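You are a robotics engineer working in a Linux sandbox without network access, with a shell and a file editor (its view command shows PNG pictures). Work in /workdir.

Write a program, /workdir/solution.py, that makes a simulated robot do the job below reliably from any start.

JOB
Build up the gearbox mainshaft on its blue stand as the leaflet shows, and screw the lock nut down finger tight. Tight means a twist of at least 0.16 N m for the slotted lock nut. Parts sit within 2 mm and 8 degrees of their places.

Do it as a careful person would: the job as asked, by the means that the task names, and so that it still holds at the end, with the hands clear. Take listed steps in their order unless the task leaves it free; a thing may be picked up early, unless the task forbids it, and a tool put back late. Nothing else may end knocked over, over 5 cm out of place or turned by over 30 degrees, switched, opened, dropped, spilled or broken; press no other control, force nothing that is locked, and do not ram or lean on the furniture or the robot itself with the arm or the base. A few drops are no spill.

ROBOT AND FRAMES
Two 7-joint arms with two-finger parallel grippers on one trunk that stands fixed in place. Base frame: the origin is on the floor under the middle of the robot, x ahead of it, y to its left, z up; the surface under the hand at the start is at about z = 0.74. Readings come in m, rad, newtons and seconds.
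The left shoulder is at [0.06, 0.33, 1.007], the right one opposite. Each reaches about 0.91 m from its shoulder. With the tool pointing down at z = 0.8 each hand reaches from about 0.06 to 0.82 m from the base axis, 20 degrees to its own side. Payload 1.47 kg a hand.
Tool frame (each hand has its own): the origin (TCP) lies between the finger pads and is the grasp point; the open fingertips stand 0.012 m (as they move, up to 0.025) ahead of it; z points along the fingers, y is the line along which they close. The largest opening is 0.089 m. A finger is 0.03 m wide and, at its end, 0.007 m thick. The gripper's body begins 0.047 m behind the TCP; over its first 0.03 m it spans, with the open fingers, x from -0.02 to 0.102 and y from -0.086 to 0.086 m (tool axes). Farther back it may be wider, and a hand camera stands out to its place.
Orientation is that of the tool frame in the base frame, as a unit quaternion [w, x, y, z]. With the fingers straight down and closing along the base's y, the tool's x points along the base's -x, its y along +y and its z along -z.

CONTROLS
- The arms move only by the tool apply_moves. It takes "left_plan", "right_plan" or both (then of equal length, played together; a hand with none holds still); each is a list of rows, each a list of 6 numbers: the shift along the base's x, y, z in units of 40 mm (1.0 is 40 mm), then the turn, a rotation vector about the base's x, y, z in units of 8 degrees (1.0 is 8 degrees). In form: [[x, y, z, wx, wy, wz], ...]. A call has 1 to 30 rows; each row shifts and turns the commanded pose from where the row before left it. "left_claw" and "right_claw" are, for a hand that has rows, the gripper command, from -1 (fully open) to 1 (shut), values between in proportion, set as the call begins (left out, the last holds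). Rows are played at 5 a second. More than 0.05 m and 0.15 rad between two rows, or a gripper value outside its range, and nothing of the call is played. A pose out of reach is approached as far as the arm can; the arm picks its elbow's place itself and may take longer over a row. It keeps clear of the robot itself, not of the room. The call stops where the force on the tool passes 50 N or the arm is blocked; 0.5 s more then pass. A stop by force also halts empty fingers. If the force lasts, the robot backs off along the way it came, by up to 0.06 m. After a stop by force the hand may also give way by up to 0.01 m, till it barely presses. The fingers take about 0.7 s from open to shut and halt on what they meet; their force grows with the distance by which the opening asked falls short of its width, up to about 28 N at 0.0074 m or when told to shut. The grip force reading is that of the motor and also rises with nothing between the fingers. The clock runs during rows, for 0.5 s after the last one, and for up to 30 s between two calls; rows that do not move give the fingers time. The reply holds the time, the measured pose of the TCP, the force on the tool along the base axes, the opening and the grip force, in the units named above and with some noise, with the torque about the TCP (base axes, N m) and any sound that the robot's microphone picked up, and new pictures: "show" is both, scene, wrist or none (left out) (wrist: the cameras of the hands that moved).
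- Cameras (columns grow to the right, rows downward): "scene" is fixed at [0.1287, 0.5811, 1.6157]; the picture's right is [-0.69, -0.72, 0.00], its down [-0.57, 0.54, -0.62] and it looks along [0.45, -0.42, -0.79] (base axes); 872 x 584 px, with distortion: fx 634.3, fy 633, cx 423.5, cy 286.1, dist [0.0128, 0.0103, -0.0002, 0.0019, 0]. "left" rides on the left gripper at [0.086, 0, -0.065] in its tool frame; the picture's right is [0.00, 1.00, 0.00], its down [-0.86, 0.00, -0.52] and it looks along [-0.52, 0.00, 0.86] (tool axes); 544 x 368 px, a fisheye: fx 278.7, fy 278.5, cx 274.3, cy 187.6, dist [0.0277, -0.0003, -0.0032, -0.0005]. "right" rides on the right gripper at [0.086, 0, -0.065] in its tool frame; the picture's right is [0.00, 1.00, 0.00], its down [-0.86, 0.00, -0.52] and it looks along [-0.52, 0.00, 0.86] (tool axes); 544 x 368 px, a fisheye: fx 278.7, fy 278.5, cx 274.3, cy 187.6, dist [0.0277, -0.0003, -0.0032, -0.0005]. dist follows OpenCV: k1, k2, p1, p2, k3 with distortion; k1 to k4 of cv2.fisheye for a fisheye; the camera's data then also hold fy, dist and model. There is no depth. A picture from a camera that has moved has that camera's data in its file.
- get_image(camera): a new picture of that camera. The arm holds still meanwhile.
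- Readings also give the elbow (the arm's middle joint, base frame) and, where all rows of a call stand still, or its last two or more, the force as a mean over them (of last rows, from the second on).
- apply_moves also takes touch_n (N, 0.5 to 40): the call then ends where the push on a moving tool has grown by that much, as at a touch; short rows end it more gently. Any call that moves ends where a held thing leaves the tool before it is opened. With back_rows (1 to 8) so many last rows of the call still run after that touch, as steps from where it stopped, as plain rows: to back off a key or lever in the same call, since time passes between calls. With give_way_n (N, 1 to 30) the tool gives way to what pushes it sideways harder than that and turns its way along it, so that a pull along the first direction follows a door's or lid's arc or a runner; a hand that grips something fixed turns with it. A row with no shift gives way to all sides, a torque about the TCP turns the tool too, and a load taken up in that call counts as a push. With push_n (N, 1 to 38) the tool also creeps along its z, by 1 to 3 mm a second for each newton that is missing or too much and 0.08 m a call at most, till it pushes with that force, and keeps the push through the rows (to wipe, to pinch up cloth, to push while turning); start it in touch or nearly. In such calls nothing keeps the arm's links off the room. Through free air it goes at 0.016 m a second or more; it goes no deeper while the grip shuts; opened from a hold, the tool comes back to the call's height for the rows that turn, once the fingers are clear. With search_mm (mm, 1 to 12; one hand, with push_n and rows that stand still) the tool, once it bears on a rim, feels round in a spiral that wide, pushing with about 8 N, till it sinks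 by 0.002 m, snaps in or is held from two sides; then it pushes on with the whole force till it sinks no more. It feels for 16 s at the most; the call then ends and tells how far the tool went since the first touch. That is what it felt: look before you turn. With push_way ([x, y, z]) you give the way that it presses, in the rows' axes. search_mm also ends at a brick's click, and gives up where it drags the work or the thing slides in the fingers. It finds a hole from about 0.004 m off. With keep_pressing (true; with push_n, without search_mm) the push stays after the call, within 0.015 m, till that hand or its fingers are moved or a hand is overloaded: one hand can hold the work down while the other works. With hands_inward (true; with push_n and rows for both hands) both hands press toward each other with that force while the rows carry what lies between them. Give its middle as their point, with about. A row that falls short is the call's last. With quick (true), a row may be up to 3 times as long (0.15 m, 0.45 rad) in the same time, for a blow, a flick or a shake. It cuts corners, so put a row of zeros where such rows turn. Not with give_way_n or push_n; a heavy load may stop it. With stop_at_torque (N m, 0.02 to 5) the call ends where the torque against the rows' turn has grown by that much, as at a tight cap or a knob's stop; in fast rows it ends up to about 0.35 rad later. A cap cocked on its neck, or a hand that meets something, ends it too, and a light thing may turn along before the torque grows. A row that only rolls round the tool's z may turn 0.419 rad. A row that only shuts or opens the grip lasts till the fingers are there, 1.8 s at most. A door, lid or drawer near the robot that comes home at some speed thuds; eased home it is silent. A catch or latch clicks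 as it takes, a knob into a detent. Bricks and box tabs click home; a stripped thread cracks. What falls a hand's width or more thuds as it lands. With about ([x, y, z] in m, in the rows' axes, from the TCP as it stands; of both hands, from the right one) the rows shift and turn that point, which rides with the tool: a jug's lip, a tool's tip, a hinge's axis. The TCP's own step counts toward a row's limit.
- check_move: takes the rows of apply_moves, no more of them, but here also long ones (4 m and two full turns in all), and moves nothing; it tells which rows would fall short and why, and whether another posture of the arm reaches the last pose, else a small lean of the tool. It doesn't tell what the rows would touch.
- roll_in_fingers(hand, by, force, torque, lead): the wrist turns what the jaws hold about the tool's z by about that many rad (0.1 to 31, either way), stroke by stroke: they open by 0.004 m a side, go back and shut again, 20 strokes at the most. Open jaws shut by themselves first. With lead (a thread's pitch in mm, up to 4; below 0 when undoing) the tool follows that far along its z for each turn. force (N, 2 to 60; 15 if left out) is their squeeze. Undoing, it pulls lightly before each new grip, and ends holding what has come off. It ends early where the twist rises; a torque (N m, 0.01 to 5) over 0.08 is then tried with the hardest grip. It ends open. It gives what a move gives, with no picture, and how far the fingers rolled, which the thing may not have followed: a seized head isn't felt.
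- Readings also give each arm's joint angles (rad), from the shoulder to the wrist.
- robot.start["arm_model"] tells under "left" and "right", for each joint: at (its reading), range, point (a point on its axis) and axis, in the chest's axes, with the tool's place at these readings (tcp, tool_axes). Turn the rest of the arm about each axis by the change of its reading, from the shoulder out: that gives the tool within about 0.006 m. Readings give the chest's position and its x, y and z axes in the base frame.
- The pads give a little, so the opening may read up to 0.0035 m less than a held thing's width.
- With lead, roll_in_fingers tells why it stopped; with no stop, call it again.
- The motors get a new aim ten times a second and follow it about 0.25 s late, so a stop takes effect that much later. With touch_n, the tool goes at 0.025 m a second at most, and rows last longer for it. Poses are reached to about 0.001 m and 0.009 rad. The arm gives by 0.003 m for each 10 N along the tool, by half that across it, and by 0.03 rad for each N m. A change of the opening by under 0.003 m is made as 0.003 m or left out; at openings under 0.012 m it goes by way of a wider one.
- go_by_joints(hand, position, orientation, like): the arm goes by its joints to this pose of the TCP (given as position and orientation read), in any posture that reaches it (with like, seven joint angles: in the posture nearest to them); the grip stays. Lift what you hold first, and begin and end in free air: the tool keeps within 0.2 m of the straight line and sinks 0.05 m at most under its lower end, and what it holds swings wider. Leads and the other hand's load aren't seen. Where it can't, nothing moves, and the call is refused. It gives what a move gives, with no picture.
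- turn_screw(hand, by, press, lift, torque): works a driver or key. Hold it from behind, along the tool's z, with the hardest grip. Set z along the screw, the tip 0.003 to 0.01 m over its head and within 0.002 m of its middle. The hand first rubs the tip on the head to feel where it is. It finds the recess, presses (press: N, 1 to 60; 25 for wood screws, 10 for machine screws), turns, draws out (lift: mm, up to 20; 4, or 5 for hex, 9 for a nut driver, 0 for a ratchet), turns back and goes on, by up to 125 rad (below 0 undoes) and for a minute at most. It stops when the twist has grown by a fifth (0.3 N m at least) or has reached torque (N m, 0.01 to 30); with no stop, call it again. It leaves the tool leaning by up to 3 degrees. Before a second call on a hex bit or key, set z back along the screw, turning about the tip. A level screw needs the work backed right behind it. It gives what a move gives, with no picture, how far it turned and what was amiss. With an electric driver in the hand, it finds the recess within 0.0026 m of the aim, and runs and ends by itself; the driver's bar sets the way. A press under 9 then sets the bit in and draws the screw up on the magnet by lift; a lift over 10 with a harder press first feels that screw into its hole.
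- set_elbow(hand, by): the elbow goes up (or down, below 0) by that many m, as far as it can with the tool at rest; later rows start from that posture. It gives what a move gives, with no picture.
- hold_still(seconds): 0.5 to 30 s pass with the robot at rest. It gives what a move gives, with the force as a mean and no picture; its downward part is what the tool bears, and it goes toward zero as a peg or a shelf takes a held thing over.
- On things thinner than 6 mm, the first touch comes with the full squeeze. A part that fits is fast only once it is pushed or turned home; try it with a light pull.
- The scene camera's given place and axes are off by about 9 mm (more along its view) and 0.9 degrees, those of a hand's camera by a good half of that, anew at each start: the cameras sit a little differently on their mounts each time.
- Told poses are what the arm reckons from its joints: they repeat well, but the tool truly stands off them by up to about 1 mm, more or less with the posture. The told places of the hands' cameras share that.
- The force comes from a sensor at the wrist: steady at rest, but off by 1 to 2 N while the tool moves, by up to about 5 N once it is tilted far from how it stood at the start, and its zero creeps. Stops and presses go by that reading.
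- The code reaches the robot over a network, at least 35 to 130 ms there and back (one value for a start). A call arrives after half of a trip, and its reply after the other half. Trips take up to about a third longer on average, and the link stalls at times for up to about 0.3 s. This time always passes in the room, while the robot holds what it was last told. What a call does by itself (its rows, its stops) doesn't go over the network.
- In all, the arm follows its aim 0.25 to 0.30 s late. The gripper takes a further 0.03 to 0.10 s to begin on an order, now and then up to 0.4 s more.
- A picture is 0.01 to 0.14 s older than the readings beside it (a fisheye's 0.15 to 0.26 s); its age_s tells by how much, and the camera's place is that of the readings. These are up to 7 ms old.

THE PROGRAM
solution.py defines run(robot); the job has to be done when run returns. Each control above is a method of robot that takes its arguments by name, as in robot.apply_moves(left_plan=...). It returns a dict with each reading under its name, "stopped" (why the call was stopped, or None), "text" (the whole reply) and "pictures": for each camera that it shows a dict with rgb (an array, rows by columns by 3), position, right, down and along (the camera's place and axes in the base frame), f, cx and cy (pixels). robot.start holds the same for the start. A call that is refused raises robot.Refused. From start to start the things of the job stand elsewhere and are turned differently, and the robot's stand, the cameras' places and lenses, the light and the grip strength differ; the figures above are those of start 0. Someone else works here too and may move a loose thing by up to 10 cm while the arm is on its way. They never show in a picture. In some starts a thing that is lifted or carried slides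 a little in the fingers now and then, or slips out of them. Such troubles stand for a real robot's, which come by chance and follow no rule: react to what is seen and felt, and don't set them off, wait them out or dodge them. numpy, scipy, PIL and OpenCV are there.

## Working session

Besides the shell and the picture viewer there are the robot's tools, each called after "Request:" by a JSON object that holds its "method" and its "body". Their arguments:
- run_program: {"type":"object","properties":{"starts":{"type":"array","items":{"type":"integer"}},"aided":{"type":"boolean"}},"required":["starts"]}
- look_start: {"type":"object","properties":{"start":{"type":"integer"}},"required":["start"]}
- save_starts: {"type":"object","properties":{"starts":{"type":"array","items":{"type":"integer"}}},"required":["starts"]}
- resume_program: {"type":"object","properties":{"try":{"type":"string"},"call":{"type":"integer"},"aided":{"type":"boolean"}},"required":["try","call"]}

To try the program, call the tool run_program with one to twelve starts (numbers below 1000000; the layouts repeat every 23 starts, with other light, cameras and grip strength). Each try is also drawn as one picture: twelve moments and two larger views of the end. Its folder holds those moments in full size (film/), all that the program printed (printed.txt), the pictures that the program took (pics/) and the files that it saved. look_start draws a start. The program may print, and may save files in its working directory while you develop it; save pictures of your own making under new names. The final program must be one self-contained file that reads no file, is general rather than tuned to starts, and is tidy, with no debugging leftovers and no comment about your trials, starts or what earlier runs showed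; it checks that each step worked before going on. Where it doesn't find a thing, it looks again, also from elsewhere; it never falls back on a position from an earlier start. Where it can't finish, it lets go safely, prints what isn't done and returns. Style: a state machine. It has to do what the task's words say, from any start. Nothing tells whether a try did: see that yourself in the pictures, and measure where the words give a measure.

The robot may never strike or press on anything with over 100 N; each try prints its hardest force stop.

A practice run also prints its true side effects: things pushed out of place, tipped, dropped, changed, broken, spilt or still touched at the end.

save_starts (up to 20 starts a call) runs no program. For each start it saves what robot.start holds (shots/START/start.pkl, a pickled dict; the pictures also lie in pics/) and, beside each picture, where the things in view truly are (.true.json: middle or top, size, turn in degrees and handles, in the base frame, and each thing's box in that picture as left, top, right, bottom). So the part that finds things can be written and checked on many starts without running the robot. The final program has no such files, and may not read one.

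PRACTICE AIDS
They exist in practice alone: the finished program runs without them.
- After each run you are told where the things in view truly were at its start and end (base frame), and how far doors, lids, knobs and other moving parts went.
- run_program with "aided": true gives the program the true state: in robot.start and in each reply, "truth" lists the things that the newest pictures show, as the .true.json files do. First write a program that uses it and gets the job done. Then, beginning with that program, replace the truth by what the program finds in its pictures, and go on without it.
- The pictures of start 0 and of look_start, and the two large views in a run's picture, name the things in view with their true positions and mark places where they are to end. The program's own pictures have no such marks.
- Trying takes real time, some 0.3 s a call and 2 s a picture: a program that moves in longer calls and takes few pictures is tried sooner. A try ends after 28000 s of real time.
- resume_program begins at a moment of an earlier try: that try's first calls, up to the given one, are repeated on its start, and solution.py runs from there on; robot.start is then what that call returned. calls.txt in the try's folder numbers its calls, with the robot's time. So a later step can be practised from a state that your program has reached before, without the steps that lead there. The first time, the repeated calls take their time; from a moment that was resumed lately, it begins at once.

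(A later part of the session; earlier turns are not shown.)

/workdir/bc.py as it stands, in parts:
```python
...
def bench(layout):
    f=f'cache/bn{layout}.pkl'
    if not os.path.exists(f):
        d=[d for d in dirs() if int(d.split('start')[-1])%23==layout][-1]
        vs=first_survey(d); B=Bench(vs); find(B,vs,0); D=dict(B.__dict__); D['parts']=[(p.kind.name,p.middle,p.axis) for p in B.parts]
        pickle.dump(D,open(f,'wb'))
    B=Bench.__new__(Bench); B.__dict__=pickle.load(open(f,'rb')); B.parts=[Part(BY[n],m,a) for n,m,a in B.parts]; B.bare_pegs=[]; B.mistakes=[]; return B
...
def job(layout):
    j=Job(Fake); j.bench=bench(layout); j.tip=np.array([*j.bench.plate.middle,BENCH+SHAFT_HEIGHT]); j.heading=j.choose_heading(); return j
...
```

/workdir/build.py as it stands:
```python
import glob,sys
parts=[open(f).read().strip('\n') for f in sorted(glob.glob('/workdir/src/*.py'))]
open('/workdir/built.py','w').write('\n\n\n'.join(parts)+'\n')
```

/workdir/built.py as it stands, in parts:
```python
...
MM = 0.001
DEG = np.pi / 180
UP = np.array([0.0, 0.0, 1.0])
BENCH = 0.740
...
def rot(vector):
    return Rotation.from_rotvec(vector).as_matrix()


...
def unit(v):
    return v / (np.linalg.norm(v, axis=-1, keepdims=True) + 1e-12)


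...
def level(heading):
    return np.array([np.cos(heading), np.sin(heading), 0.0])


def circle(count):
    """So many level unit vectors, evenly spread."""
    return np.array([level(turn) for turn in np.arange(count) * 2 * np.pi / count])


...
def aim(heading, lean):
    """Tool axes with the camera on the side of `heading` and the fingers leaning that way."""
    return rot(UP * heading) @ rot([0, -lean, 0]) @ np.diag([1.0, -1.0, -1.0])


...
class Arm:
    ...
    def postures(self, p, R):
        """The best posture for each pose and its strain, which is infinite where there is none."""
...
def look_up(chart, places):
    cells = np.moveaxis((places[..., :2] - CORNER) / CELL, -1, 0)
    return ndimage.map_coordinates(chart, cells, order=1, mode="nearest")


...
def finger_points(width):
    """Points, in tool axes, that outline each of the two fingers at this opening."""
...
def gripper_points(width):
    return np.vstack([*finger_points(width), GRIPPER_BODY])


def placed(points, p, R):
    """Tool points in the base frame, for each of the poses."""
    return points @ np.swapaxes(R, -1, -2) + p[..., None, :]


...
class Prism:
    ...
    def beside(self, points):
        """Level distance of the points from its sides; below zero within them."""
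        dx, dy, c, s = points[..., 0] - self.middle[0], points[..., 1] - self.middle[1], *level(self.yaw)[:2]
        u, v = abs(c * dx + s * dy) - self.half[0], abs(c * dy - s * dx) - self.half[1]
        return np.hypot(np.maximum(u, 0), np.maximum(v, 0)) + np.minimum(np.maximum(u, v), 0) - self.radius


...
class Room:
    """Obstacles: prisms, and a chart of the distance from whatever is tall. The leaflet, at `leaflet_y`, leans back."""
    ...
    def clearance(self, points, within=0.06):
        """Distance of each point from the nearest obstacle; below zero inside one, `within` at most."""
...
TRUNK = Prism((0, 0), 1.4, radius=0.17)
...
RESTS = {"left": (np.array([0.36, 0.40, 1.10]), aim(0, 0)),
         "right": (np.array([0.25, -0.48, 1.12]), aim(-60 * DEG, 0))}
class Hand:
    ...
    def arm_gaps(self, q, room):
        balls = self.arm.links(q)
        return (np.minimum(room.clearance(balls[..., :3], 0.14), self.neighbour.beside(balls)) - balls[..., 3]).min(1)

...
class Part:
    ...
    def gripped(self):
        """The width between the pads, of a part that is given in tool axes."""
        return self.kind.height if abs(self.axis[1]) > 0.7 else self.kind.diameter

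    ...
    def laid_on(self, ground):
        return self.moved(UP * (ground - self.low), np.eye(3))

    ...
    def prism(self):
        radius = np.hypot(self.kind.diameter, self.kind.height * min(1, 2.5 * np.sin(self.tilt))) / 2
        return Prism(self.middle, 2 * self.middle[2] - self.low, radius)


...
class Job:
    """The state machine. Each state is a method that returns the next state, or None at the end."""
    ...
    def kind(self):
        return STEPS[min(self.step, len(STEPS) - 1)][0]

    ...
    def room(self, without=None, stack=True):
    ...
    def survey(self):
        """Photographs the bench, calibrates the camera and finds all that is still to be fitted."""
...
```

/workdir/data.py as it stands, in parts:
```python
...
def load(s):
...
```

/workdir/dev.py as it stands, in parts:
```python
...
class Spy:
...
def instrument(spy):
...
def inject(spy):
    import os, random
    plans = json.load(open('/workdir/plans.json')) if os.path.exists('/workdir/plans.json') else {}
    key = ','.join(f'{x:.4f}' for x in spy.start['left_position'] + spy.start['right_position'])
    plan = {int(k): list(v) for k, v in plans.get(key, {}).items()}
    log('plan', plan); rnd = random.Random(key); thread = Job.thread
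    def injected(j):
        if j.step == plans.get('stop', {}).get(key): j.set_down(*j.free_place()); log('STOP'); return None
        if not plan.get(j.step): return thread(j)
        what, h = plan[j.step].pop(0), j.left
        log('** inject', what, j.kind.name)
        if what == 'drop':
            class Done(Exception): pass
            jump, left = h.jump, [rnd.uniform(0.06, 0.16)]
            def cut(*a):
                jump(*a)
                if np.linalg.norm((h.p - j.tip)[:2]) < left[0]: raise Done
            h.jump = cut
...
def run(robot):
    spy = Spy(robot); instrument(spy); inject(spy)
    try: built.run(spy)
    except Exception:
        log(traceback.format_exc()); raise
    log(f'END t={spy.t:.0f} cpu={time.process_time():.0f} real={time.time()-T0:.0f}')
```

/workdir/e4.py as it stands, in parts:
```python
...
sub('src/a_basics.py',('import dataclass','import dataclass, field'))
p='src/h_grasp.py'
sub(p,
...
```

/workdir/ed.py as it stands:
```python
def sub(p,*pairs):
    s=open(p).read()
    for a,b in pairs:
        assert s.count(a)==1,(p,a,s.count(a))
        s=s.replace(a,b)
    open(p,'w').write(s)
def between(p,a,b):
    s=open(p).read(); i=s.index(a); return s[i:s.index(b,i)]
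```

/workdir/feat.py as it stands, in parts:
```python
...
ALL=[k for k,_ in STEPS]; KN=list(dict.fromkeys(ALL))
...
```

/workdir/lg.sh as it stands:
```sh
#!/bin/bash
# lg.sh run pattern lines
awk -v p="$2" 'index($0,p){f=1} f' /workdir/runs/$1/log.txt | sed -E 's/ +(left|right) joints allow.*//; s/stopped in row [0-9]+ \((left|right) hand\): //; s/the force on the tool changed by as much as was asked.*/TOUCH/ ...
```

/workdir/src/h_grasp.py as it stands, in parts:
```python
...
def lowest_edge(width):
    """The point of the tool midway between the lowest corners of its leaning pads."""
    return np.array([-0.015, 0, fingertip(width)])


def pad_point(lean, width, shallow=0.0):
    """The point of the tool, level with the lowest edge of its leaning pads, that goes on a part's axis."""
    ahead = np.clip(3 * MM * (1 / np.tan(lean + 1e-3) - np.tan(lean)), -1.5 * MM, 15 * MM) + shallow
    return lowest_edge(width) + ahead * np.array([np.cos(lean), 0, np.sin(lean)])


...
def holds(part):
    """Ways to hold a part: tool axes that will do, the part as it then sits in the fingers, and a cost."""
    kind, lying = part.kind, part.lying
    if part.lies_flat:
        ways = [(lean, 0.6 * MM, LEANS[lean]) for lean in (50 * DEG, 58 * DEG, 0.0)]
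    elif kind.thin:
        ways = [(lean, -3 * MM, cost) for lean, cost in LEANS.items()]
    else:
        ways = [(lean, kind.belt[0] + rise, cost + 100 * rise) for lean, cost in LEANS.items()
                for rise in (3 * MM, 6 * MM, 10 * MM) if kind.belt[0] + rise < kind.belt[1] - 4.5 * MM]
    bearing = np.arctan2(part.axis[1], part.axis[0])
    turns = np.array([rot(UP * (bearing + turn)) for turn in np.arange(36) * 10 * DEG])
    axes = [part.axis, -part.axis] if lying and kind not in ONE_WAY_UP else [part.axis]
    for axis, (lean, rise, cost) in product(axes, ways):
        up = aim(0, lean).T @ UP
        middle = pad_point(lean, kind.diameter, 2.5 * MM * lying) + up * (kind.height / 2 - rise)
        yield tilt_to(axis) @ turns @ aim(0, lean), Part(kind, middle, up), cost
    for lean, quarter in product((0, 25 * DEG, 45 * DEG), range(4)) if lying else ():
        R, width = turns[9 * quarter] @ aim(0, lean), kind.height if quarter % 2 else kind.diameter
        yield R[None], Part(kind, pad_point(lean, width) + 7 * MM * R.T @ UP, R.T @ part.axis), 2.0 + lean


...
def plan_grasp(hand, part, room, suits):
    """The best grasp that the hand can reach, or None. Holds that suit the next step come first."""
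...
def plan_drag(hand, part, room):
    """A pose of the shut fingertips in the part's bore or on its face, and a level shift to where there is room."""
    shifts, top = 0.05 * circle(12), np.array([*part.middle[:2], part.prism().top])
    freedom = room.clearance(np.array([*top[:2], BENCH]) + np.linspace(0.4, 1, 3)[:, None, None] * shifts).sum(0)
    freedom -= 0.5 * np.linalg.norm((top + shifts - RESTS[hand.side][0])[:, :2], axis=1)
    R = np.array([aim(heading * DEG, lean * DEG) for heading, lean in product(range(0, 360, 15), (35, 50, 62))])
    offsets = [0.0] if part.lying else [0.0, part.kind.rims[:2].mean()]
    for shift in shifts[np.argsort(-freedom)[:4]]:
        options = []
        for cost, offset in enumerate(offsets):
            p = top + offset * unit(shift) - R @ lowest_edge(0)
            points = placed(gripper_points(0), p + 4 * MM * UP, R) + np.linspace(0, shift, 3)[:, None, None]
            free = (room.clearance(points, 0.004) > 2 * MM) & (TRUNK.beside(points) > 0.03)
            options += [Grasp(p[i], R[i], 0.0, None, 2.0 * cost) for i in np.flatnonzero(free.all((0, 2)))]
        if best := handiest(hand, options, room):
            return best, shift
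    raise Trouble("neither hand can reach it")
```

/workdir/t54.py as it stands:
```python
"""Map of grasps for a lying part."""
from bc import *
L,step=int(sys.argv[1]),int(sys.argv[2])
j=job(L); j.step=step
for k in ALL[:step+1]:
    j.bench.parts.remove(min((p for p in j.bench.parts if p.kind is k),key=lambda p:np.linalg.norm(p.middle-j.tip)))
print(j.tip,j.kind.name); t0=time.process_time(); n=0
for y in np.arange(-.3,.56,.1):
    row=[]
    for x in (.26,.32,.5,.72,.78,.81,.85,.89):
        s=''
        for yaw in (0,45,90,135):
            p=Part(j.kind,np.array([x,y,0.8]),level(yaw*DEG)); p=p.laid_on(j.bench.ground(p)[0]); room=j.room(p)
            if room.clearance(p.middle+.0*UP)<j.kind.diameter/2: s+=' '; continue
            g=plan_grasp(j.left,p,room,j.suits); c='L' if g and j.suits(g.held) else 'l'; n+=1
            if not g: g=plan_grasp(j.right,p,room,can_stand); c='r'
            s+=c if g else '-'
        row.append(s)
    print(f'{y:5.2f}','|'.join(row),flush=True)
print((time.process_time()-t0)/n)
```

```bash
cd /workdir; PYTHONPATH=. python3 - <<'E'
from ed import *
sub('src/h_grasp.py',("""    for lean, quarter in product((0, 25 * DEG, 45 * DEG), range(4)) if lying else ():
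        R, width = turns[9 * quarter] @ aim(0, lean), kind.height if quarter % 2 else kind.diameter
        yield R[None], Part(kind, pad_point(lean, width) + 7 * MM * R.T @ UP, R.T @ part.axis), 2.0 + lean
""","""    for lean, quarter, shallow in product((0, 25 * DEG, 45 * DEG), range(4), (0, kind.height / 3)) if lying else ():
        R, width = turns[9 * quarter] @ aim(0, lean), kind.height if quarter % 2 else kind.diameter
        middle = pad_point(lean, width, shallow) + 7 * MM * R.T @ UP
        yield R[None], Part(kind, middle, R.T @ part.axis), 2.0 + lean + 150 * shallow
"""))
E
python3 build.py; cat > t55.py <<'E'
from bc import *
j=job(7); j.step=7
for k in ALL[:8]:
    j.bench.parts.remove(min((p for p in j.bench.parts if p.kind is k),key=lambda p:np.linalg.norm(p.middle-j.tip)))
p=Part(j.kind,np.array([.814,.089,.754]),level(-2*DEG)); room=j.room(p)
print('tall',look_up(j.bench.tall,np.array([[x,.089] for x in (.8,.81,.82,.83,.84)])), [c.middle for c in j.bench.clutter if np.linalg.norm(c.middle-p.middle[:2])<.1])
for R,held,cost in holds(p):
    if len(R)>1: continue
    P=p.middle-R@held.middle; pts=placed(np.vstack([gripper_points(held.gripped+.008),*finger_points(held.gripped)]),P,R)
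    o=[]
    for h in (j.left,j.right):
        q,s=h.arm.postures(P,R); o+=[round(float(s[0]),2),round(float(h.arm_gaps(q,room)[0]),3)]
    print(round(cost,1),R[0][:,2].round(2),R[0][:,0].round(1),'clear',room.clearance(pts).min().round(4),'low',(pts[...,2].min()-BENCH).round(4),o)
E
python3 t55.py; python3 t54.py 7 7 > o1.txt & python3 t54.py 7 2 > o2.txt; wait; paste o1.txt o2.txt
```

```text
tall [ 0.026  0.016  0.006 -0.006 -0.016] [array([0.81 , 0.188])]
2.0 [ 0.  0. -1.] [ 1. -0.  0.] clear -0.0638 low 0.007 [inf, 0.027, inf, 0.065]
3.2 [ 0.  0. -1.] [ 1. -0.  0.] clear -0.0565 low 0.007 [inf, 0.027, inf, 0.065]
2.0 [ 0.  0. -1.] [0. 1. 0.] clear -0.0349 low 0.007 [inf, 0.028, inf, 0.065]
3.2 [ 0.  0. -1.] [0. 1. 0.] clear -0.0346 low 0.007 [inf, 0.019, inf, 0.065]
2.0 [ 0.  0. -1.] [-1.  0.  0.] clear -0.0104 low 0.007 [inf, 0.028, inf, 0.065]
3.2 [ 0.  0. -1.] [-1.  0.  0.] clear -0.0184 low 0.007 [inf, 0.026, inf, 0.065]
2.0 [ 0.  0. -1.] [-0. -1.  0.] clear -0.0349 low 0.007 [inf, 0.027, inf, 0.065]
3.2 [ 0.  0. -1.] [-0. -1.  0.] clear -0.0339 low 0.007 [inf, 0.026, inf, 0.065]
2.4 [ 0.42 -0.01 -0.91] [ 0.9 -0.   0.4] clear -0.0161 low 0.007 [0.0, -0.019, inf, 0.065]
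3.6 [ 0.42 -0.01 -0.91] [ 0.9 -0.   0.4] clear -0.0081 low 0.007 [0.01, -0.021, inf, 0.065]
2.4 [ 0.01  0.42 -0.91] [0.  0.9 0.4] clear -0.035 low 0.007 [inf, 0.051, inf, 0.049]
3.6 [ 0.01  0.42 -0.91] [0.  0.9 0.4] clear -0.0385 low 0.007 [inf, 0.055, inf, 0.048]
2.4 [-0.42  0.01 -0.91] [-0.9  0.   0.4] clear -0.0519 low 0.007 [inf, 0.032, inf, 0.065]
3.6 [-0.42  0.01 -0.91] [-0.9  0.   0.4] clear -0.059 low 0.007 [inf, 0.034, inf, 0.065]
2.4 [-0.01 -0.42 -0.91] [-0.  -0.9  0.4] clear -0.0348 low 0.007 [inf, 0.005, inf, 0.065]
3.6 [-0.01 -0.42 -0.91] [-0.  -0.9  0.4] clear -0.0351 low 0.007 [inf, 0.009, inf, 0.061]
2.8 [ 0.71 -0.02 -0.71] [ 0.7 -0.   0.7] clear -0.0023 low 0.007 [0.16, -0.058, inf, 0.023]
4.0 [ 0.71 -0.02 -0.71] [ 0.7 -0.   0.7] clear 0.0057 low 0.007 [0.16, -0.055, inf, 0.017]
2.8 [ 0.02  0.71 -0.71] [0.  0.7 0.7] clear -0.0385 low 0.007 [inf, 0.061, inf, 0.044]
4.0 [ 0.02  0.71 -0.71] [0.  0.7 0.7] clear -0.0382 low 0.007 [inf, 0.065, inf, 0.038]
2.8 [-0.71  0.02 -0.71] [-0.7  0.   0.7] clear -0.0793 low 0.007 [inf, 0.01, inf, 0.063]
4.0 [-0.71  0.02 -0.71] [-0.7  0.   0.7] clear -0.0787 low 0.007 [inf, 0.012, inf, 0.061]
2.8 [-0.02 -0.71 -0.71] [-0.  -0.7  0.7] clear -0.0388 low 0.007 [inf, 0.02, inf, 0.034]
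4.0 [-0.02 -0.71 -0.71] [-0.  -0.7  0.7] clear -0.0391 low 0.007 [inf, 0.026, inf, 0.03]
[0.64  0.173 0.916] small needle bearing	[0.64  0.173 0.916] large gear
-0.30 LLLl|lLLL|    |rrrr|    |    |----|----	-0.30 LLLL|LLLL|    |    |    |    |----|----
-0.20 LLLL|LLLL|LLLL|rlrl|rrrr|rrrr|rrrr|r-r-	-0.20 LLLl|LLLL|LLLL|rlLL|rrrr|rrrr|rrrr|r-rr
-0.10 LLLL|LLLL|    |LllL|llll|    |----|    	-0.10 LLLl|LLLL|    |    |    |    |    |    
 0.00 LLlL|LLLL|    |LLLL|LrlL|    |    |    	 0.00 LLLl|LLLL|    |    |    |    |    |    
 0.10 LLLL|lLLL|LLLL|lLll|rLrl|----|    |    	 0.10 LLLL|    |LLLL|lLLl|rlLL|    |    |    
 0.20 LLLL|LLLL|    |llLl|-l-L|    |    |    	 0.20 LLLL|LLLL|    |    |    |    |    |    
 0.30 LLLL|LLLL|    |LlLL|LLlL|LLlL|    |    	 0.30 LLLL|LLLL|    |lLLL|llLL|    |    |    
 0.40 LLLL|LLLL|LLLL|l-l-|LLlL|LllL|Llll|----	 0.40 LLLL|LLLL|    |    |llLL|llLL|-lLL|    
 0.50 LLLL|LLLL|    |LlLl|LLlL|LLlL|LLll|llll	 0.50 LLLL|LLLL|    |llLL|llLL|llLL|lllL|lllL
0.49034889825	0.38361927492105263
```

```bash
cd /workdir; PYTHONPATH=. python3 - <<'E'
from ed import *
sub('src/h_grasp.py',("""        middle = pad_point(lean, width, shallow) + 7 * MM * R.T @ UP
        yield R[None], Part(kind, middle, R.T @ part.axis), 2.0 + lean + 150 * shallow
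""","""        held = Part(kind, pad_point(lean, width, shallow) + 5 * MM * R.T @ UP, R.T @ part.axis)
        yield rot(np.outer(np.arange(-2, 3) * 10 * DEG, part.axis)) @ R, held, 2.0 + lean + 150 * shallow
"""),
("""    \"\"\"A pose of the shut fingertips in the part's bore or on its face, and a level shift to where there is room.\"\"\"
    shifts, top = 0.05 * circle(12), np.array([*part.middle[:2], part.prism().top])
    freedom = room.clearance(np.array([*top[:2], BENCH]) + np.linspace(0.4, 1, 3)[:, None, None] * shifts).sum(0)
    freedom -= 0.5 * np.linalg.norm((top + shifts - RESTS[hand.side][0])[:, :2], axis=1)
    R = np.array([aim(heading * DEG, lean * DEG) for heading, lean in product(range(0, 360, 15), (35, 50, 62))])
    offsets = [0.0] if part.lying else [0.0, part.kind.rims[:2].mean()]
    for shift in shifts[np.argsort(-freedom)[:4]]:
        options = []
        for cost, offset in enumerate(offsets):
            p = top + offset * unit(shift) - R @ lowest_edge(0)
            points = placed(gripper_points(0), p + 4 * MM * UP, R) + np.linspace(0, shift, 3)[:, None, None]
            free = (room.clearance(points, 0.004) > 2 * MM) & (TRUNK.beside(points) > 0.03)
""","""    \"\"\"A pose of the shut fingertips in the bore, on the face or behind a lying part, and a shift into the open.\"\"\"
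    shifts, body = 0.05 * circle(12), part.prism()
    spot = np.array([*part.middle[:2], part.low if part.lying else body.top])
    freedom = room.clearance(np.array([*spot[:2], BENCH]) + np.linspace(0.4, 1, 3)[:, None, None] * shifts).sum(0)
    freedom -= 0.5 * np.linalg.norm((spot + shifts - RESTS[hand.side][0])[:, :2], axis=1)
    R = np.array([aim(heading * DEG, lean * DEG) for heading, lean in product(range(0, 360, 15), (35, 50, 62))])
    offsets = -body.radius - np.array([0.012, 0.024]) if part.lying else [0.0, part.kind.rims[:2].mean()]
    for shift in shifts[np.argsort(-freedom)[:7]] * (1.5 if part.lying else 1):
        options = []
        for cost, offset in enumerate(offsets):
            p = spot + offset * unit(shift) - R @ lowest_edge(0)
            points = placed(gripper_points(0), p + 4 * MM * UP, R) + np.linspace(0, shift, 3)[:, None, None]
            free = (room.clearance(points, 0.004) > 2 * MM) & (TRUNK.beside(points) > 0.03)
            free &= Room([body]).clearance(points[0]) > 2 * MM
"""))
E
python3 build.py; cat > t56.py <<'E'
"""Sweeps until a lying part can be gripped."""
from bc import *
L,step=int(sys.argv[1]),int(sys.argv[2])
j=job(L); j.step=step
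for k in ALL[:step+1]:
    j.bench.parts.remove(min((p for p in j.bench.parts if p.kind is k),key=lambda p:np.linalg.norm(p.middle-j.tip)))
for dy in np.arange(-.2,.21,.04):
    y=j.tip[1]+dy; row=[]
    for back in (0.003,.03):
      s=''
      for yaw in (0,45,90,135):
        p=Part(j.kind,np.array([.9,y,0.8]),level(yaw*DEG)); p=p.laid_on(BENCH); room=j.room(p)
        while room.clearance(p.middle)<j.kind.diameter/2+back-.004 and p.middle[0]>.7: p.middle[0]-=.002
        x=p.middle[0]
        if x<.71: s+=' '; continue
        for n in range(7):
            if plan_grasp(j.left,p,room,j.suits) or plan_grasp(j.right,p,room,can_stand): s+=str(n); break
            try: g,sh=plan_drag(j.left,p,room)
            except Trouble: s+='X' if n==0 else 'x'; break
            p.middle=p.middle+unit(sh)*.05
        else: s+='-'
      row.append(f'{x:.2f} {s}')
    print(f'{dy:5.2f}',' | '.join(row),flush=True)
E
python3 t56.py 7 7 > o1.txt & python3 t56.py 5 1 > o2.txt; wait; paste o1.txt o2.txt
```

```text
-0.20 0.81 XX0X | 0.70     	-0.20 0.81 0X0X | 0.70     
-0.16 0.81 XX0X | 0.70     	-0.16 0.81 0X0X | 0.70     
-0.12 0.82 0X0X | 0.70     	-0.12 0.81 000X | 0.70     
-0.08 0.82 0X0X | 0.70     	-0.08 0.81 000x | 0.70     
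-0.04 0.82 XXXX | 0.79 x000	-0.04 0.81 0XXX | 0.70     
 0.00 0.79 X0X0 | 0.70     	 0.00 0.81 0XXX | 0.78 0000
 0.04 0.82 XXXX | 0.76 0000	 0.04 0.80 0XXX | 0.70     
 0.08 0.82 0x0x | 0.79 0000	 0.08 0.80 0X0X | 0.70     
 0.12 0.82 0X0X | 0.79 0000	 0.12 0.80 0X0X | 0.70     
 0.16 0.82 0X00 | 0.79 0000	 0.16 0.70      | 0.70     
 0.20 0.88 X0XX | 0.80 0000	 0.20 0.70      | 0.70     
```

```bash
cd /workdir; PYTHONPATH=. python3 - <<'E'
from ed import *
sub('src/h_grasp.py',("""            p = spot + offset * unit(shift) - R @ lowest_edge(0)
""","""            p = spot + offset * unit(shift) - R @ lowest_edge(0) - 0.012 * part.lying * unit(R[:, :, 2] * [1, 1, 0])
"""))
E
python3 build.py; python3 t56.py 7 7 > o1.txt & python3 t56.py 5 1 > o2.txt; wait; paste o1.txt o2.txt
```

```text
-0.20 0.81 XX0X | 0.70     	-0.20 0.81 0101 | 0.70     
-0.16 0.81 XX0X | 0.70     	-0.16 0.81 0202 | 0.70     
-0.12 0.82 0X0X | 0.70     	-0.12 0.81 000x | 0.70     
-0.08 0.82 0x0x | 0.70     	-0.08 0.81 000- | 0.70     
-0.04 0.82 xxxx | 0.79 1000	-0.04 0.81 0--- | 0.70     
 0.00 0.79 1010 | 0.70     	 0.00 0.81 011- | 0.78 0000
 0.04 0.82 XXXX | 0.76 0000	 0.04 0.80 0XXX | 0.70     
 0.08 0.82 0202 | 0.79 0000	 0.08 0.80 0X0X | 0.70     
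 0.12 0.82 0101 | 0.79 0000	 0.12 0.80 0X0X | 0.70     
 0.16 0.82 0100 | 0.79 0000	 0.16 0.70      | 0.70     
 0.20 0.88 x0xx | 0.80 0000	 0.20 0.70      | 0.70     
```

```bash
cd /workdir; grep -n "   tip" runs/034_start122/log.txt | cut -c1-150; sed -n 466,473p runs/034_start122/calls.txt | cut -c1-150; sed -n 595,602p runs/034_start122/log.txt | cut -c1-120; PYTHONPATH=. python3 - <<'E'
from ed import *
sub('dev.py',("""    spy = Spy(robot); instrument(spy); inject(spy)
    try: built.run(spy)
""","""    import os
    spy = Spy(robot); instrument(spy); inject(spy)
    try:
        if os.path.exists('/workdir/resume.json'):
            c = json.load(open('/workdir/resume.json')); spy.start = {**pickle.load(open(f'/workdir/shots/{c["start"]}/start.pkl', 'rb')), **robot.start, **robot.hold_still(seconds=0.5)}
            j = Job(spy); j.step = c['step']; j.survey(); j.tip, j.heading, j.feel_error = np.array(c['tip']), c['heading'] * DEG, c['feel']
            real = j.survey; j.survey = lambda: (setattr(j, 'survey', real), j.locate)[1]; j.run()
        else: built.run(spy)
"""))
E
```

```text
96:   tip [0.6398 0.1765 0.9165] heading -100.0 feel 6.156576839555505e-06 []
466 677.5 s apply_moves
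467 679.5 s apply_moves
468 680.9 s go_by_joints
469 682.2 s go_by_joints
470 683.2 s apply_moves
471 684.7 s apply_moves
472 686.7 s go_by_joints
473 688.7 s go_by_joints
  #469 t=682.2 l go_by_ {} -> p=[0.5703 0.1161 0.932 ] w=0.0000 F=[-0.6  0.5  0.6] T=[ 0.02 -0.01  0.04] stopped (left h
!! thread: the small needle bearing slipped out of the fingers
== recover step 7 small needle bearing attempts 1 t=682 cpu=85 real=973
  #470 t=683.2 l apply_ {'left_claw': 0.7297297297297297, 'd': [0.0, 0.0, 0.0, 0.0, 0.0, 0.0], 'n': 1} -> p=[0.5698 0.11
== survey step 7 small needle bearing attempts 1 t=683 cpu=85 real=974
  #471 t=684.7 l apply_ {'left_claw': -1.0, 'd': [0.0, 0.0, 0.0, 0.0, 0.0, 0.0], 'n': 1} -> p=[0.5697 0.1155 0.9315] w=0
  #472 t=686.7 l go_by_ {} -> p=[0.5665 0.0781 0.9556] w=0.0888 F=[-0.2  0.9  0.8] T=[-0.01 -0.01  0.01] 
  #473 t=688.7 l go_by_ {} -> p=[0.5555 0.0734 0.9634] w=0.0888 F=[-0.4  0.2  0.8] T=[ 0.04 -0.06  0.04] 
```

```bash
cd /workdir; echo '{}' > plans.json; echo '{"start":122,"step":7,"tip":[0.6398,0.1765,0.9165],"heading":-100,"feel":0}' > resume.json; grep -n "   tip" runs/034_start117/log.txt | cut -c1-150; grep -n -A2 '^==' runs/034_start117/log.txt | grep -A2 'step 13' | cut -c1-100 | head -40
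```

```text
88:   tip [0.6403 0.1779 0.9165] heading -100.0 feel 0.00025848167644015874 []
1042:== locate step 13 slotted lock nut attempts 0 t=1132 cpu=115 real=1482
1043-  #825 t=1133.5 l apply_ {'left_claw': -1.0, 'd': [0.0, 0.0, 0.0, 0.0, 0.0, 0.0], 'n': 1} -> p=
1044-  #826 t=1134.7 l go_by_ {} -> p=[0.6314 0.3475 0.8022] w=0.0884 F=[-1.  -0.3  0.7] T=[ 0.14 -0
--
1051:== pick step 13 slotted lock nut attempts 0 t=1138 cpu=115 real=1487
1052-   grasp left lean 58 open 0.048 cost 0.76 p [0.6315 0.2569 0.7687] y [-1.    0.07  0.  ]
1053-  #832 t=1140.0 l apply_ {'left_claw': -0.08108108108108114, 'd': [0.0, 0.0, 0.0, 0.0, 0.0, 0.0
--
1066:== turn_over step 13 slotted lock nut attempts 0 t=1151 cpu=116 real=1498
1067-  #842 t=1152.3 l go_by_ {} -> p=[0.6095 0.2615 0.8533] w=0.0314 F=[-0.8 -1.   1. ] T=[ 0.27 -0
1068-  #843 t=1154.0 l go_by_ {} -> p=[0.5732 0.2366 0.8429] w=0.0314 F=[-0.4 -0.9  0.9] T=[ 0.23 -0
--
1100:== recover step 13 slotted lock nut attempts 1 t=1193 cpu=117 real=1544
1101-  #874 t=1193.7 l apply_ {'left_claw': -0.2950450450450448, 'd': [0.0, 0.0, 0.0, 0.0, 0.0, 0.0]
1102:== survey step 13 slotted lock nut attempts 1 t=1194 cpu=117 real=1545
1103-  #875 t=1194.9 l apply_ {'left_claw': -1.0, 'd': [0.0, 0.0, 0.0, 0.0, 0.0, 0.0], 'n': 1} -> p=
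1104-  #876 t=1196.3 l go_by_ {} -> p=[0.4147 0.2068 0.8857] w=0.0888 F=[-1.1 -0.9  1.3] T=[ 0.16 -0
--
1163:== locate step 13 slotted lock nut attempts 1 t=1261 cpu=124 real=1609
1164-  #933 t=1267.6 l apply_ {'left_claw': -1.0, 'd': [0.0, 0.0, 0.0, 0.0, 0.0, 0.0], 'n': 1} -> p=
1165-  #934 t=1269.8 l go_by_ {} -> p=[0.4922 0.2524 0.8657] w=0.0888 F=[-0.8 -0.7  0.6] T=[ 0.11 -0
--
1174:== pick step 13 slotted lock nut attempts 1 t=1276 cpu=125 real=1622
1175-   grasp left lean 50 open 0.048 cost 0.44 p [0.445  0.1829 0.7702] y [-0.78  0.63 -0.  ]
1176-  #942 t=1277.7 l apply_ {'left_claw': -0.08108108108108114, 'd': [0.0, 0.0, 0.0, 0.0, 0.0, 0.0
--
1188:== thread step 13 slotted lock nut attempts 1 t=1289 cpu=126 real=1635
1189-  #952 t=1290.6 l go_by_ {} -> p=[0.4445 0.1839 0.8566] w=0.0317 F=[-1.2 -0.7  0.4] T=[ 0.13 -0
1190-  #953 t=1291.7 l go_by_ {} -> p=[0.5447 0.1868 0.9257] w=0.0317 F=[-1.1 -0.8  0.3] T=[ 0.16 -0
--
1202:== check step 13 slotted lock nut attempts 1 t=1299 cpu=126 real=1649
1203-  #962 t=1300.4 l apply_ {'d': [0.0, 0.0, 21.1, 0.0, 0.0, 0.0], 'n': 2} -> p=[0.6416 0.1864 0.9
1204-  #963 t=1301.8 l apply_ {'d': [1.4, 7.1, -2.7, -13.4, 2.4, 0.0], 'n': 4} -> p=[0.6434 0.1926 0
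--
1211:== take_off step 13 slotted lock nut attempts 2 t=1309 cpu=126 real=1665
1212-  #970 t=1309.7 l apply_ {'d': [0.0, 0.0, 6.0, 0.0, 0.0, 0.0], 'n': 1} -> p=[0.6432 0.1936 0.94
1213-  #971 t=1310.9 l apply_ {'left_claw': -0.08108108108108114, 'd': [0.0, 0.0, 0.0, 0.0, 0.0, 0.0
--
1220:== turn_over step 13 slotted lock nut attempts 2 t=1318 cpu=126 real=1682
1221-  #978 t=1319.3 l go_by_ {} -> p=[0.6201 0.1939 1.0077] w=0.0317 F=[-0.3 -0.8  1.4] T=[ 0.31 -0
```

Request:
{"method": "resume_program", "body": {"try": "034_start122", "call": 470, "aided": true}}

```text
start 122: the program ran to its end; ended at 1723 s after 649 calls; force stops 0; side effects: none; picture: runs/035_start122/film.png
truly, at the start (base frame, m): bronze thrust washer middle [0.676, -0.087, 0.759], turned -88.0 degrees; large needle bearing middle [0.63, -0.154, 0.757], turned 173.0 degrees; large gear middle [0.706, 0.538, 0.758], turned 66.0 degrees; brass synchro ring middle [0.755, 0.006, 0.761], turned -88.0 degrees; splined hub middle [0.751, 0.228, 0.748], turned -39.0 degrees; grooved sleeve middle [0.646, 0.247, 0.757], turned -84.0 degrees; brass synchro ring middle [0.759, -0.084, 0.761], turned -88.0 degrees; small needle bearing middle [0.553, 0.122, 0.752], turned -164.0 degrees; medium gear middle [0.578, 0.396, 0.76], turned 77.0 degrees; black spacer middle [0.343, 0.065, 0.747], turned -150.0 degrees; small gear middle [0.536, 0.199, 0.749], turned -29.0 degrees; ball bearing middle [0.442, 0.154, 0.746], turned -7.0 degrees; steel washer middle [0.541, -0.091, 0.759], turned -88.0 degrees; slotted lock nut middle [0.727, 0.159, 0.746], turned 76.0 degrees
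truly, at the end (base frame, m): large gear middle [0.64, 0.177, 0.8], turned -99.0 degrees; grooved sleeve middle [0.64, 0.177, 0.821], turned -89.0 degrees; brass synchro ring middle [0.64, 0.177, 0.832], turned -135.0 degrees; medium gear middle [0.64, 0.176, 0.841], turned -25.0 degrees; black spacer middle [0.64, 0.177, 0.86], turned -103.0 degrees; small gear middle [0.64, 0.177, 0.877], turned 2.0 degrees; ball bearing middle [0.64, 0.177, 0.892], turned 54.0 degrees; steel washer middle [0.64, 0.177, 0.899], turned -43.0 degrees; slotted lock nut middle [0.64, 0.177, 0.907], turned 72.0 degrees; parts board middle [0.553, 0.416, 0.751], turned -79.0 degrees
small needle bearing: -0.2 mm from its seat
medium gear: the medium gear slipped out of the fingers
medium gear: the medium gear slipped out of the fingers
medium gear: -0.1 mm from its seat
black spacer: -0.0 mm from its seat
small gear: +0.0 mm from its seat
ball bearing: +0.2 mm from its seat
steel washer: +0.3 mm from its seat
slotted lock nut: +10.0 mm from its seat
slotted lock nut: +0.9 mm from its seat
The mainshaft is built up and the lock nut is tight.
```

```bash
cd /workdir; grep -n '^==\|^!!\|^\*\*\|truly\|grasp\|measure\|thud' runs/035_start122/log.txt | cut -c1-200 | head -48; echo '{"start":117,"step":13,"tip":[0.6403,0.1779,0.9165],"heading":-100,"feel":0.00026}' > resume.json
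```

```text
2:== survey step 7 small needle bearing attempts 0 t=0 cpu=1 real=475
68:   truly [([0.814, 0.09, 0.754], 90, -2.0)]
69:== locate step 7 small needle bearing attempts 0 t=755 cpu=21 real=533
79:   measure small needle bearing at [0.8144 0.089  0.754 ] tilt 90.0 score 0.44 | err [ 0.4 -1.   0. ] true tilt 90 yaw -2.0
80:== pick step 7 small needle bearing attempts 0 t=783 cpu=21 real=546
81:   grasp left None
82:   grasp right lean -135 open 0.040 cost 8.90 p [0.7999 0.0894 0.7734] y [-0.03 -1.    0.  ]
94:== set_aside step 7 small needle bearing attempts 0 t=805 cpu=23 real=560
109:== locate step 7 small needle bearing attempts 1 t=828 cpu=24 real=590
117:   measure small needle bearing at [0.3411 0.1746 0.754 ] tilt 90.0 score 0.34 | err [ 0.1 -0.4  0. ] true tilt 90 yaw -75.0
118:== pick step 7 small needle bearing attempts 1 t=834 cpu=24 real=594
119:   grasp left lean 68 open 0.044 cost 0.84 p [0.355  0.1775 0.7723] y [ 0.21 -0.98 -0.  ]
124:   measure small needle bearing at [0.3414 0.174  0.754 ] tilt 90.0 score 0.37 | err [ 0.4 -1.   0. ] true tilt 90 yaw -75.0
125:   grasp left lean 68 open 0.044 cost 0.82 p [0.3551 0.1777 0.7723] y [ 0.26 -0.97  0.  ]
132:== thread step 7 small needle bearing attempts 1 t=847 cpu=25 real=604
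155:== check step 7 small needle bearing attempts 1 t=872 cpu=26 real=637
162:== locate step 8 medium gear attempts 0 t=880 cpu=26 real=652
170:   measure medium gear at [0.578  0.3953 0.76  ] tilt 0.0 score 0.33 | err [-0.  -0.7  0. ] true tilt 0 yaw 77.0
171:== pick step 8 medium gear attempts 0 t=887 cpu=26 real=657
172:   grasp left lean 50 open 0.075 cost 0.34 p [0.5786 0.4007 0.784 ] y [-0.99  0.12  0.  ]
177:   measure medium gear at [0.5779 0.3951 0.76  ] tilt 0.0 score 0.29 | err [-0.1 -0.9  0. ] true tilt 0 yaw 77.0
178:   grasp left lean 50 open 0.075 cost 0.31 p [0.5787 0.4004 0.784 ] y [-0.99  0.15  0.  ]
186:== thread step 8 medium gear attempts 0 t=900 cpu=27 real=668
187:  #153 t=902.0 l go_by_ {} -> p=[0.6075 0.3366 0.8963] w=0.0000 F=[-0.1  0.3  1. ] T=[ 0.06 -0.03  0.01] stopped (left hand): the held thing left the tool; the commanded pose is now the measured o
188:!! thread: the medium gear slipped out of the fingers
189:== recover step 8 medium gear attempts 1 t=902 cpu=27 real=669
191:== survey step 8 medium gear attempts 1 t=903 cpu=27 real=670
254:   truly [([0.578, 0.396, 0.76], 0, 77.0)]
255:== locate step 8 medium gear attempts 1 t=971 cpu=38 real=725
266:   measure medium gear at [0.7196 0.2263 0.752 ] tilt 0.0 score 0.42 INV | no truth
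267:== pick step 8 medium gear attempts 1 t=991 cpu=39 real=738
268:   grasp left lean 50 open 0.075 cost 1.71 p [0.7208 0.2315 0.775 ] y [-0.98  0.22 -0.  ]
275:   measure medium gear at [0.7194 0.2261 0.752 ] tilt 0.0 score 0.40 INV | no truth
276:   grasp left lean 50 open 0.075 cost 1.75 p [0.7205 0.2314 0.775 ] y [-0.98  0.2  -0.  ]
286:== turn_over step 8 medium gear attempts 1 t=1010 cpu=40 real=750
288:  #237 t=1013.6 l go_by_ {} -> p=[0.6729 0.251  0.8807] w=0.0000 F=[0.  0.8 1.1] T=[ 0.03 -0.02  0.01] stopped (left hand): the held thing left the tool; the commanded pose is now the measured one
289:!! turn_over: the medium gear slipped out of the fingers
290:== recover step 8 medium gear attempts 2 t=1014 cpu=41 real=754
292:== survey step 8 medium gear attempts 2 t=1015 cpu=41 real=755
355:   truly [([0.624, 0.296, 0.752], 180, -131.0)]
356:== locate step 8 medium gear attempts 2 t=1081 cpu=53 real=805
366:   measure medium gear at [0.6242 0.2958 0.752 ] tilt 0.0 score 0.40 INV | err [ 0.2 -0.2  0. ] true tilt 180 yaw -131.0
367:== pick step 8 medium gear attempts 2 t=1103 cpu=54 real=816
368:   grasp left lean 50 open 0.075 cost 0.36 p [0.6238 0.3011 0.768 ] y [-1.   -0.07 -0.  ]
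373:   measure medium gear at [0.624 0.296 0.752] tilt 0.0 score 0.39 INV | err [-0. -0.  0.] true tilt 180 yaw -131.0
374:   grasp left lean 50 open 0.075 cost 0.31 p [0.6233 0.3013 0.768 ] y [-0.99 -0.11 -0.  ]
381:== turn_over step 8 medium gear attempts 2 t=1116 cpu=55 real=825
391:   grasp left lean 58 open 0.075 cost 0.54 p [0.3561 0.194  0.7802] y [-0.95  0.25  0.17]
```

Request:
{"method": "resume_program", "body": {"try": "034_start117", "call": 874, "aided": true}}

```text
start 117: the program ran to its end; ended at 1617 s after 207 calls; force stops 0; side effects: none; picture: runs/036_start117/film.png
truly, at the start (base frame, m): bronze thrust washer middle [0.617, -0.1, 0.759], turned -100.0 degrees; large needle bearing middle [0.738, 0.16, 0.753], turned -77.0 degrees; large gear middle [0.671, 0.454, 0.761], turned 103.0 degrees; brass synchro ring middle [0.714, -0.026, 0.761], turned -100.0 degrees; splined hub middle [0.526, 0.179, 0.748], turned -88.0 degrees; grooved sleeve middle [0.472, 0.344, 0.756], turned 165.0 degrees; brass synchro ring middle [0.698, -0.115, 0.761], turned -100.0 degrees; small needle bearing middle [0.658, 0.019, 0.76], turned 146.0 degrees; medium gear middle [0.367, 0.38, 0.752], turned 93.0 degrees; black spacer middle [0.616, -0.164, 0.752], turned -1.0 degrees; small gear middle [0.771, 0.469, 0.757], turned -38.0 degrees; ball bearing middle [0.436, 0.143, 0.746], turned -37.0 degrees; steel washer middle [0.484, -0.076, 0.759], turned -100.0 degrees; slotted lock nut middle [0.63, 0.245, 0.746], turned 18.0 degrees
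truly, at the end (base frame, m): large gear middle [0.64, 0.178, 0.8], turned 104.0 degrees; grooved sleeve middle [0.64, 0.177, 0.821], turned -168.0 degrees; brass synchro ring middle [0.64, 0.177, 0.832], turned -111.0 degrees; medium gear middle [0.64, 0.177, 0.841], turned 101.0 degrees; black spacer middle [0.64, 0.177, 0.86], turned -2.0 degrees; small gear middle [0.64, 0.177, 0.877], turned -62.0 degrees; ball bearing middle [0.64, 0.177, 0.892], turned 2.0 degrees; steel washer middle [0.442, 0.154, 0.741], turned 148.0 degrees; slotted lock nut middle [0.64, 0.177, 0.907], turned 36.0 degrees; parts board middle [0.635, 0.377, 0.751], turned -90.0 degrees
slotted lock nut: +0.2 mm from its seat
slotted lock nut: +9.9 mm from its seat
slotted lock nut: +0.7 mm from its seat
The mainshaft is built up and the lock nut is tight.
```

```bash
cd /workdir; ./lg.sh 036_start117 '== locate' 75 200 | grep -v "go_by\|hold_s"; ls runs/036_start117/pics/*.png | tail -12; ls runs/036_start117/film
```

```text
== locate step 13 slotted lock nut attempts 0 t=1265 cpu=12 real=960
  #60 t=1274.8 {'left_claw': -1.0, 'd': [0.0, 0.0, 0.0], 'n': 1} -> p=[0.516  0.021  0.9804] w=0.0888 F=[-1.  -0.2  0.1] T=[ 0.02 -0.13  0.  ] 
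  #64 image left (pic 15)
  #69 image left (pic 16)
   measure slotted lock nut at [0.4401 0.1767 0.746 ] tilt 0.0 score 0.45 | no truth
== pick step 13 slotted lock nut attempts 0 t=1284 cpu=13 real=971
   grasp left lean 50 open 0.048 cost 0.44 p [0.4446 0.1834 0.7702] y [-0.83  0.56  0.  ]
  #70 t=1285.7 {'left_claw': -0.08108108108108114, 'd': [0.0, 0.0, 0.0], 'n': 1} -> p=[0.5092 0.1072 0.8311] w=0.0485 F=[-0.6  0.1 -0.4] T=[-0.03 -0.07  0.  ] 
  #73 image left (pic 17)
   measure slotted lock nut at [0.4399 0.1768 0.746 ] tilt 0.0 score 0.42 | no truth
   grasp left lean 50 open 0.048 cost 0.38 p [0.4438 0.1838 0.7702] y [-0.87  0.49  0.  ]
  #74 t=1289.7 {'left_claw': -0.08108108108108114, 'd': [0.0, 0.0, 0.0], 'n': 1} -> p=[0.4444 0.184  0.8251] w=0.0485 F=[-1.  -0.9  0.8] T=[ 0.14 -0.14  0.  ] 
  #76 t=1291.6 [-0.1, 0.0, -25.2, -0.0, -0.2, -0.2], 'n': 2} -> p=[0.4436 0.184  0.7995] w=0.0485 F=[-1.1 -0.9  0.8] T=[ 0.16 -0.13  0.02] 
  #77 t=1293.4 {'touch_n': 5, 'd': [0.2, -0.2, -29.3, 0.1, 0.4, -0.2], 'n': 6} -> p=[0.4439 0.1841 0.7705] w=0.0485 F=[-0.8 -0.8  1.1] T=[ 0.17 -0.13  0.  ] 
  #78 t=1295.1 {'left_claw': 1.0, 'd': [0.0, 0.0, 0.0], 'n': 1} -> p=[0.4441 0.1843 0.7706] w=0.0307 F=[-0.7 -0.9  1.1] T=[ 0.18 -0.13  0.  ] 
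  #79 t=1297.2 [0.0, -0.0, 55.0], 'n': 7} -> p=[0.4437 0.1842 0.8261] w=0.0307 F=[-0.9 -0.9  0.5] T=[ 0.18 -0.13  0.  ] 
== thread step 13 slotted lock nut attempts 0 t=1297 cpu=14 real=980
  #84 t=1302.9 [0.0, 0.0, -22.5], 'n': 3} -> p=[0.6419 0.1866 0.959 ] w=0.0307 F=[-0.5 -1.   0.9] T=[ 0.26 -0.06  0.01] 
   before  [-0.0133 -0.      0.0224] [ 0.7667  0.     -0.642 ]
  #86 image left (pic 18)
   in hand slotted lock nut at [0.6408 0.1787 0.9347] tilt 0.1 score 0.13 | err [ 0.8  0.7 -0.3] true tilt 180 yaw 97.0 held [-0.0137 -0.0003  0.0219] [ 0.7668  0.0002 -0.6419]
  #87 t=1304.9 [-0.4, -0.8, 0.0, 0.1, 0.0, -0.2], 'n': 1} -> p=[0.6414 0.1862 0.9591] w=0.0307 F=[-0.5 -0.8  0.8] T=[ 0.23 -0.06  0.01] 
  #88 t=1306.5 {'touch_n': 5, 'd': [0.0, 0.0, -21.0], 'n': 5} -> p=[0.6409 0.186  0.9384] w=0.0307 F=[-0.5 -1.1  0.9] T=[ 0.26 -0.07  0.01] 
   foot over seat 7.3 True
  #89 t=1307.6 {'left_claw': -0.05180180180180183, 'd': [0.0, 0.0, 0.0], 'n': 1} -> p=[0.6409 0.1861 0.9385] w=0.0472 F=[-0.6 -1.   1.3] T=[ 0.24 -0.07  0.02] 
== check step 13 slotted lock nut attempts 0 t=1308 cpu=14 real=990
  #90 t=1308.6 [0.0, 0.0, 21.5], 'n': 2} -> p=[0.641  0.1861 0.9601] w=0.0472 F=[-0.3 -0.7  0.7] T=[ 0.15 -0.03 -0.01] 
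  #91 t=1310.1 [2.1, 7.4, -3.2, -13.8, 2.4, -0.1], 'n': 4} -> p=[0.6439 0.1936 0.9565] w=0.0472 F=[-0.6 -1.3  1.7] T=[ 0.31 -0.06  0.01] 
  #92 t=1310.9 [-0.6, -0.1, 0.3, -0.0, -0.1, 0.2], 'n': 1} -> p=[0.643  0.1927 0.958 ] w=0.0472 F=[-0.5 -1.3  1.7] T=[ 0.31 -0.06  0.  ] 
  #93 t=1311.7 [0.0, 0.6, -0.8, -0.1, 0.0, 0.2], 'n': 1} -> p=[0.643  0.1944 0.9568] w=0.0472 F=[-0.5 -1.3  1.6] T=[ 0.31 -0.05  0.  ] 
  #94 t=1312.5 [0.0, -0.6, 0.1, -0.1, -0.1, -0.1], 'n': 1} -> p=[0.6422 0.1935 0.9566] w=0.0472 F=[-0.5 -1.3  1.8] T=[ 0.33 -0.06  0.  ] 
  #95 t=1313.8 {'left_claw': 0.5382882882882882, 'd': [0.0, 0.0, 0.0], 'n': 1} -> p=[0.6429 0.1927 0.9566] w=0.0201 F=[-0.5 -1.3  1.7] T=[ 0.31 -0.05  0.  ] 
  #96 t=1315.7 {'touch_n': 8, 'd': [0.2, 0.8, -29.7, 0.2, 0.3, -0.2], 'n': 6} -> p=[0.643  0.1938 0.9373] w=0.0205 F=[-0.8 -1.1  2.7] T=[ 0.34 -0.05 -0.01] TOUCH
  #97 t=1316.9 {'touch_n': 8, 'd': [0.1, -0.3, -10.4, 0.0, 0.1, 0.3], 'n': 3} -> p=[0.6433 0.1939 0.9373] w=0.0205 F=[-0.8 -1.1  2.7] T=[ 0.31 -0.05  0.  ] TOUCH
== take_off step 13 slotted lock nut attempts 1 t=1317 cpu=14 real=1003
  #98 t=1317.9 [0.0, 0.0, 6.0], 'n': 1} -> p=[0.6429 0.1941 0.9425] w=0.0201 F=[-0.5 -1.4  1.6] T=[ 0.31 -0.05 -0.02] 
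  #99 t=1319.1 {'left_claw': -0.08108108108108114, 'd': [0.0, 0.0, 0.0], 'n': 1} -> p=[0.6428 0.194  0.9429] w=0.0479 F=[-0.5 -1.4  1.6] T=[ 0.31 -0.05 -0.01] 
  #100 t=1320.1 [-0.5, -4.9, 1.5, 6.0, -1.1, -0.0], 'n': 2} -> p=[0.6426 0.1891 0.9443] w=0.0479 F=[-0.8 -1.   1.2] T=[ 0.23 -0.08  0.04] 
  #101 t=1321.3 {'touch_n': 5, 'd': [-0.3, -0.0, -11.9, 0.0, -0.0, -0.2], 'n': 3} -> p=[0.6416 0.1887 0.9324] w=0.0479 F=[-0.6 -1.2  1.5] T=[ 0.29 -0.06  0.01] 
  #102 t=1322.8 {'left_claw': 1.0, 'd': [0.0, 0.0, 0.0], 'n': 1} -> p=[0.6418 0.1888 0.9321] w=0.0307 F=[-0.4 -1.1  1.5] T=[ 0.28 -0.07  0.01] 
  #103 t=1324.8 {'touch_n': 10, 'd': [0.0, 0.0, 25.0], 'n': 7} -> p=[0.6417 0.1888 0.9574] w=0.0307 F=[-0.6 -1.2  0.7] T=[ 0.27 -0.06  0.  ] 
  #104 t=1325.8 [0.0, 0.0, 25.5], 'n': 1} -> p=[0.6415 0.1887 0.9835] w=0.0307 F=[-0.6 -0.9  0.9] T=[ 0.27 -0.07  0.02] 
== turn_over step 13 slotted lock nut attempts 1 t=1326 cpu=14 real=1014
  #111 t=1335.8 [0.0, -0.5, -25.3, -0.1, -0.2, 0.0], 'n': 2} -> p=[0.4401 0.2034 0.787 ] w=0.0307 F=[-0.4 -0.5  0. ] T=[ 0.13 -0.05  0.02] 
  #112 t=1337.8 {'touch_n': 4, 'd': [-0.1, -0.1, -24.0, 0.2, 0.2, 0.1], 'n': 7} -> p=[0.4406 0.2029 0.7693] w=0.0307 F=[-0.5 -0.4  0.7] T=[ 0.14 -0.06  0.03] TOUCH
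  #113 t=1338.9 {'touch_n': 4, 'd': [-0.6, 0.4, -6.3, -0.2, -0.2, -0.3], 'n': 2} -> p=[0.4405 0.2031 0.7693] w=0.0307 F=[-0.5 -0.1  1.2] T=[ 0.14 -0.02  0.01] TOUCH
  #114 t=1339.9 {'left_claw': -0.05180180180180183, 'd': [0.0, 0.0, 0.0], 'n': 1} -> p=[0.4405 0.203  0.7692] w=0.0472 F=[-0.3 -0.4  0.8] T=[ 0.11 -0.03  0.01] 
  #115 t=1341.0 [0.0, 0.0, 55.0], 'n': 2} -> p=[0.4399 0.2031 0.8244] w=0.0472 F=[-0.4 -0.6  0.5] T=[ 0.11 -0.04  0.01] 
   grasp left lean 68 open 0.048 cost 0.95 p [0.4375 0.1575 0.7738] y [-0.98 -0.   -0.17]
  #116 t=1342.2 {'left_claw': -0.08108108108108114, 'd': [0.0, 0.0, 0.0], 'n': 1} -> p=[0.4401 0.2031 0.8241] w=0.0472 F=[-0.5 -0.4  0.6] T=[ 0.1  -0.05  0.02] 
  #120 t=1347.8 [4.0, -0.2, -24.3, -0.1, -0.2, -0.1], 'n': 2} -> p=[0.432  0.1575 0.8038] w=0.0472 F=[ 0.1  0.4 -0.4] T=[-0.01  0.    0.  ] 
runs/036_start117/pics/954_left.png
runs/036_start117/pics/958_left.png
runs/036_start117/pics/962_left.png
runs/036_start117/pics/966_left.png
runs/036_start117/pics/970_left.png
runs/036_start117/pics/973_left.png
runs/036_start117/pics/979_left.png
runs/036_start117/pics/982_left.png
runs/036_start117/pics/985_left.png
runs/036_start117/pics/988_left.png
runs/036_start117/pics/992_left.png
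runs/036_start117/pics/997_left.png
00_0s.png
01_38s.png
02_109s.png
03_158s.png
04_245s.png
05_337s.png
06_553s.png
07_757s.png
08_940s.png
09_1099s.png
10_1351s.png
11_1617s.png
```

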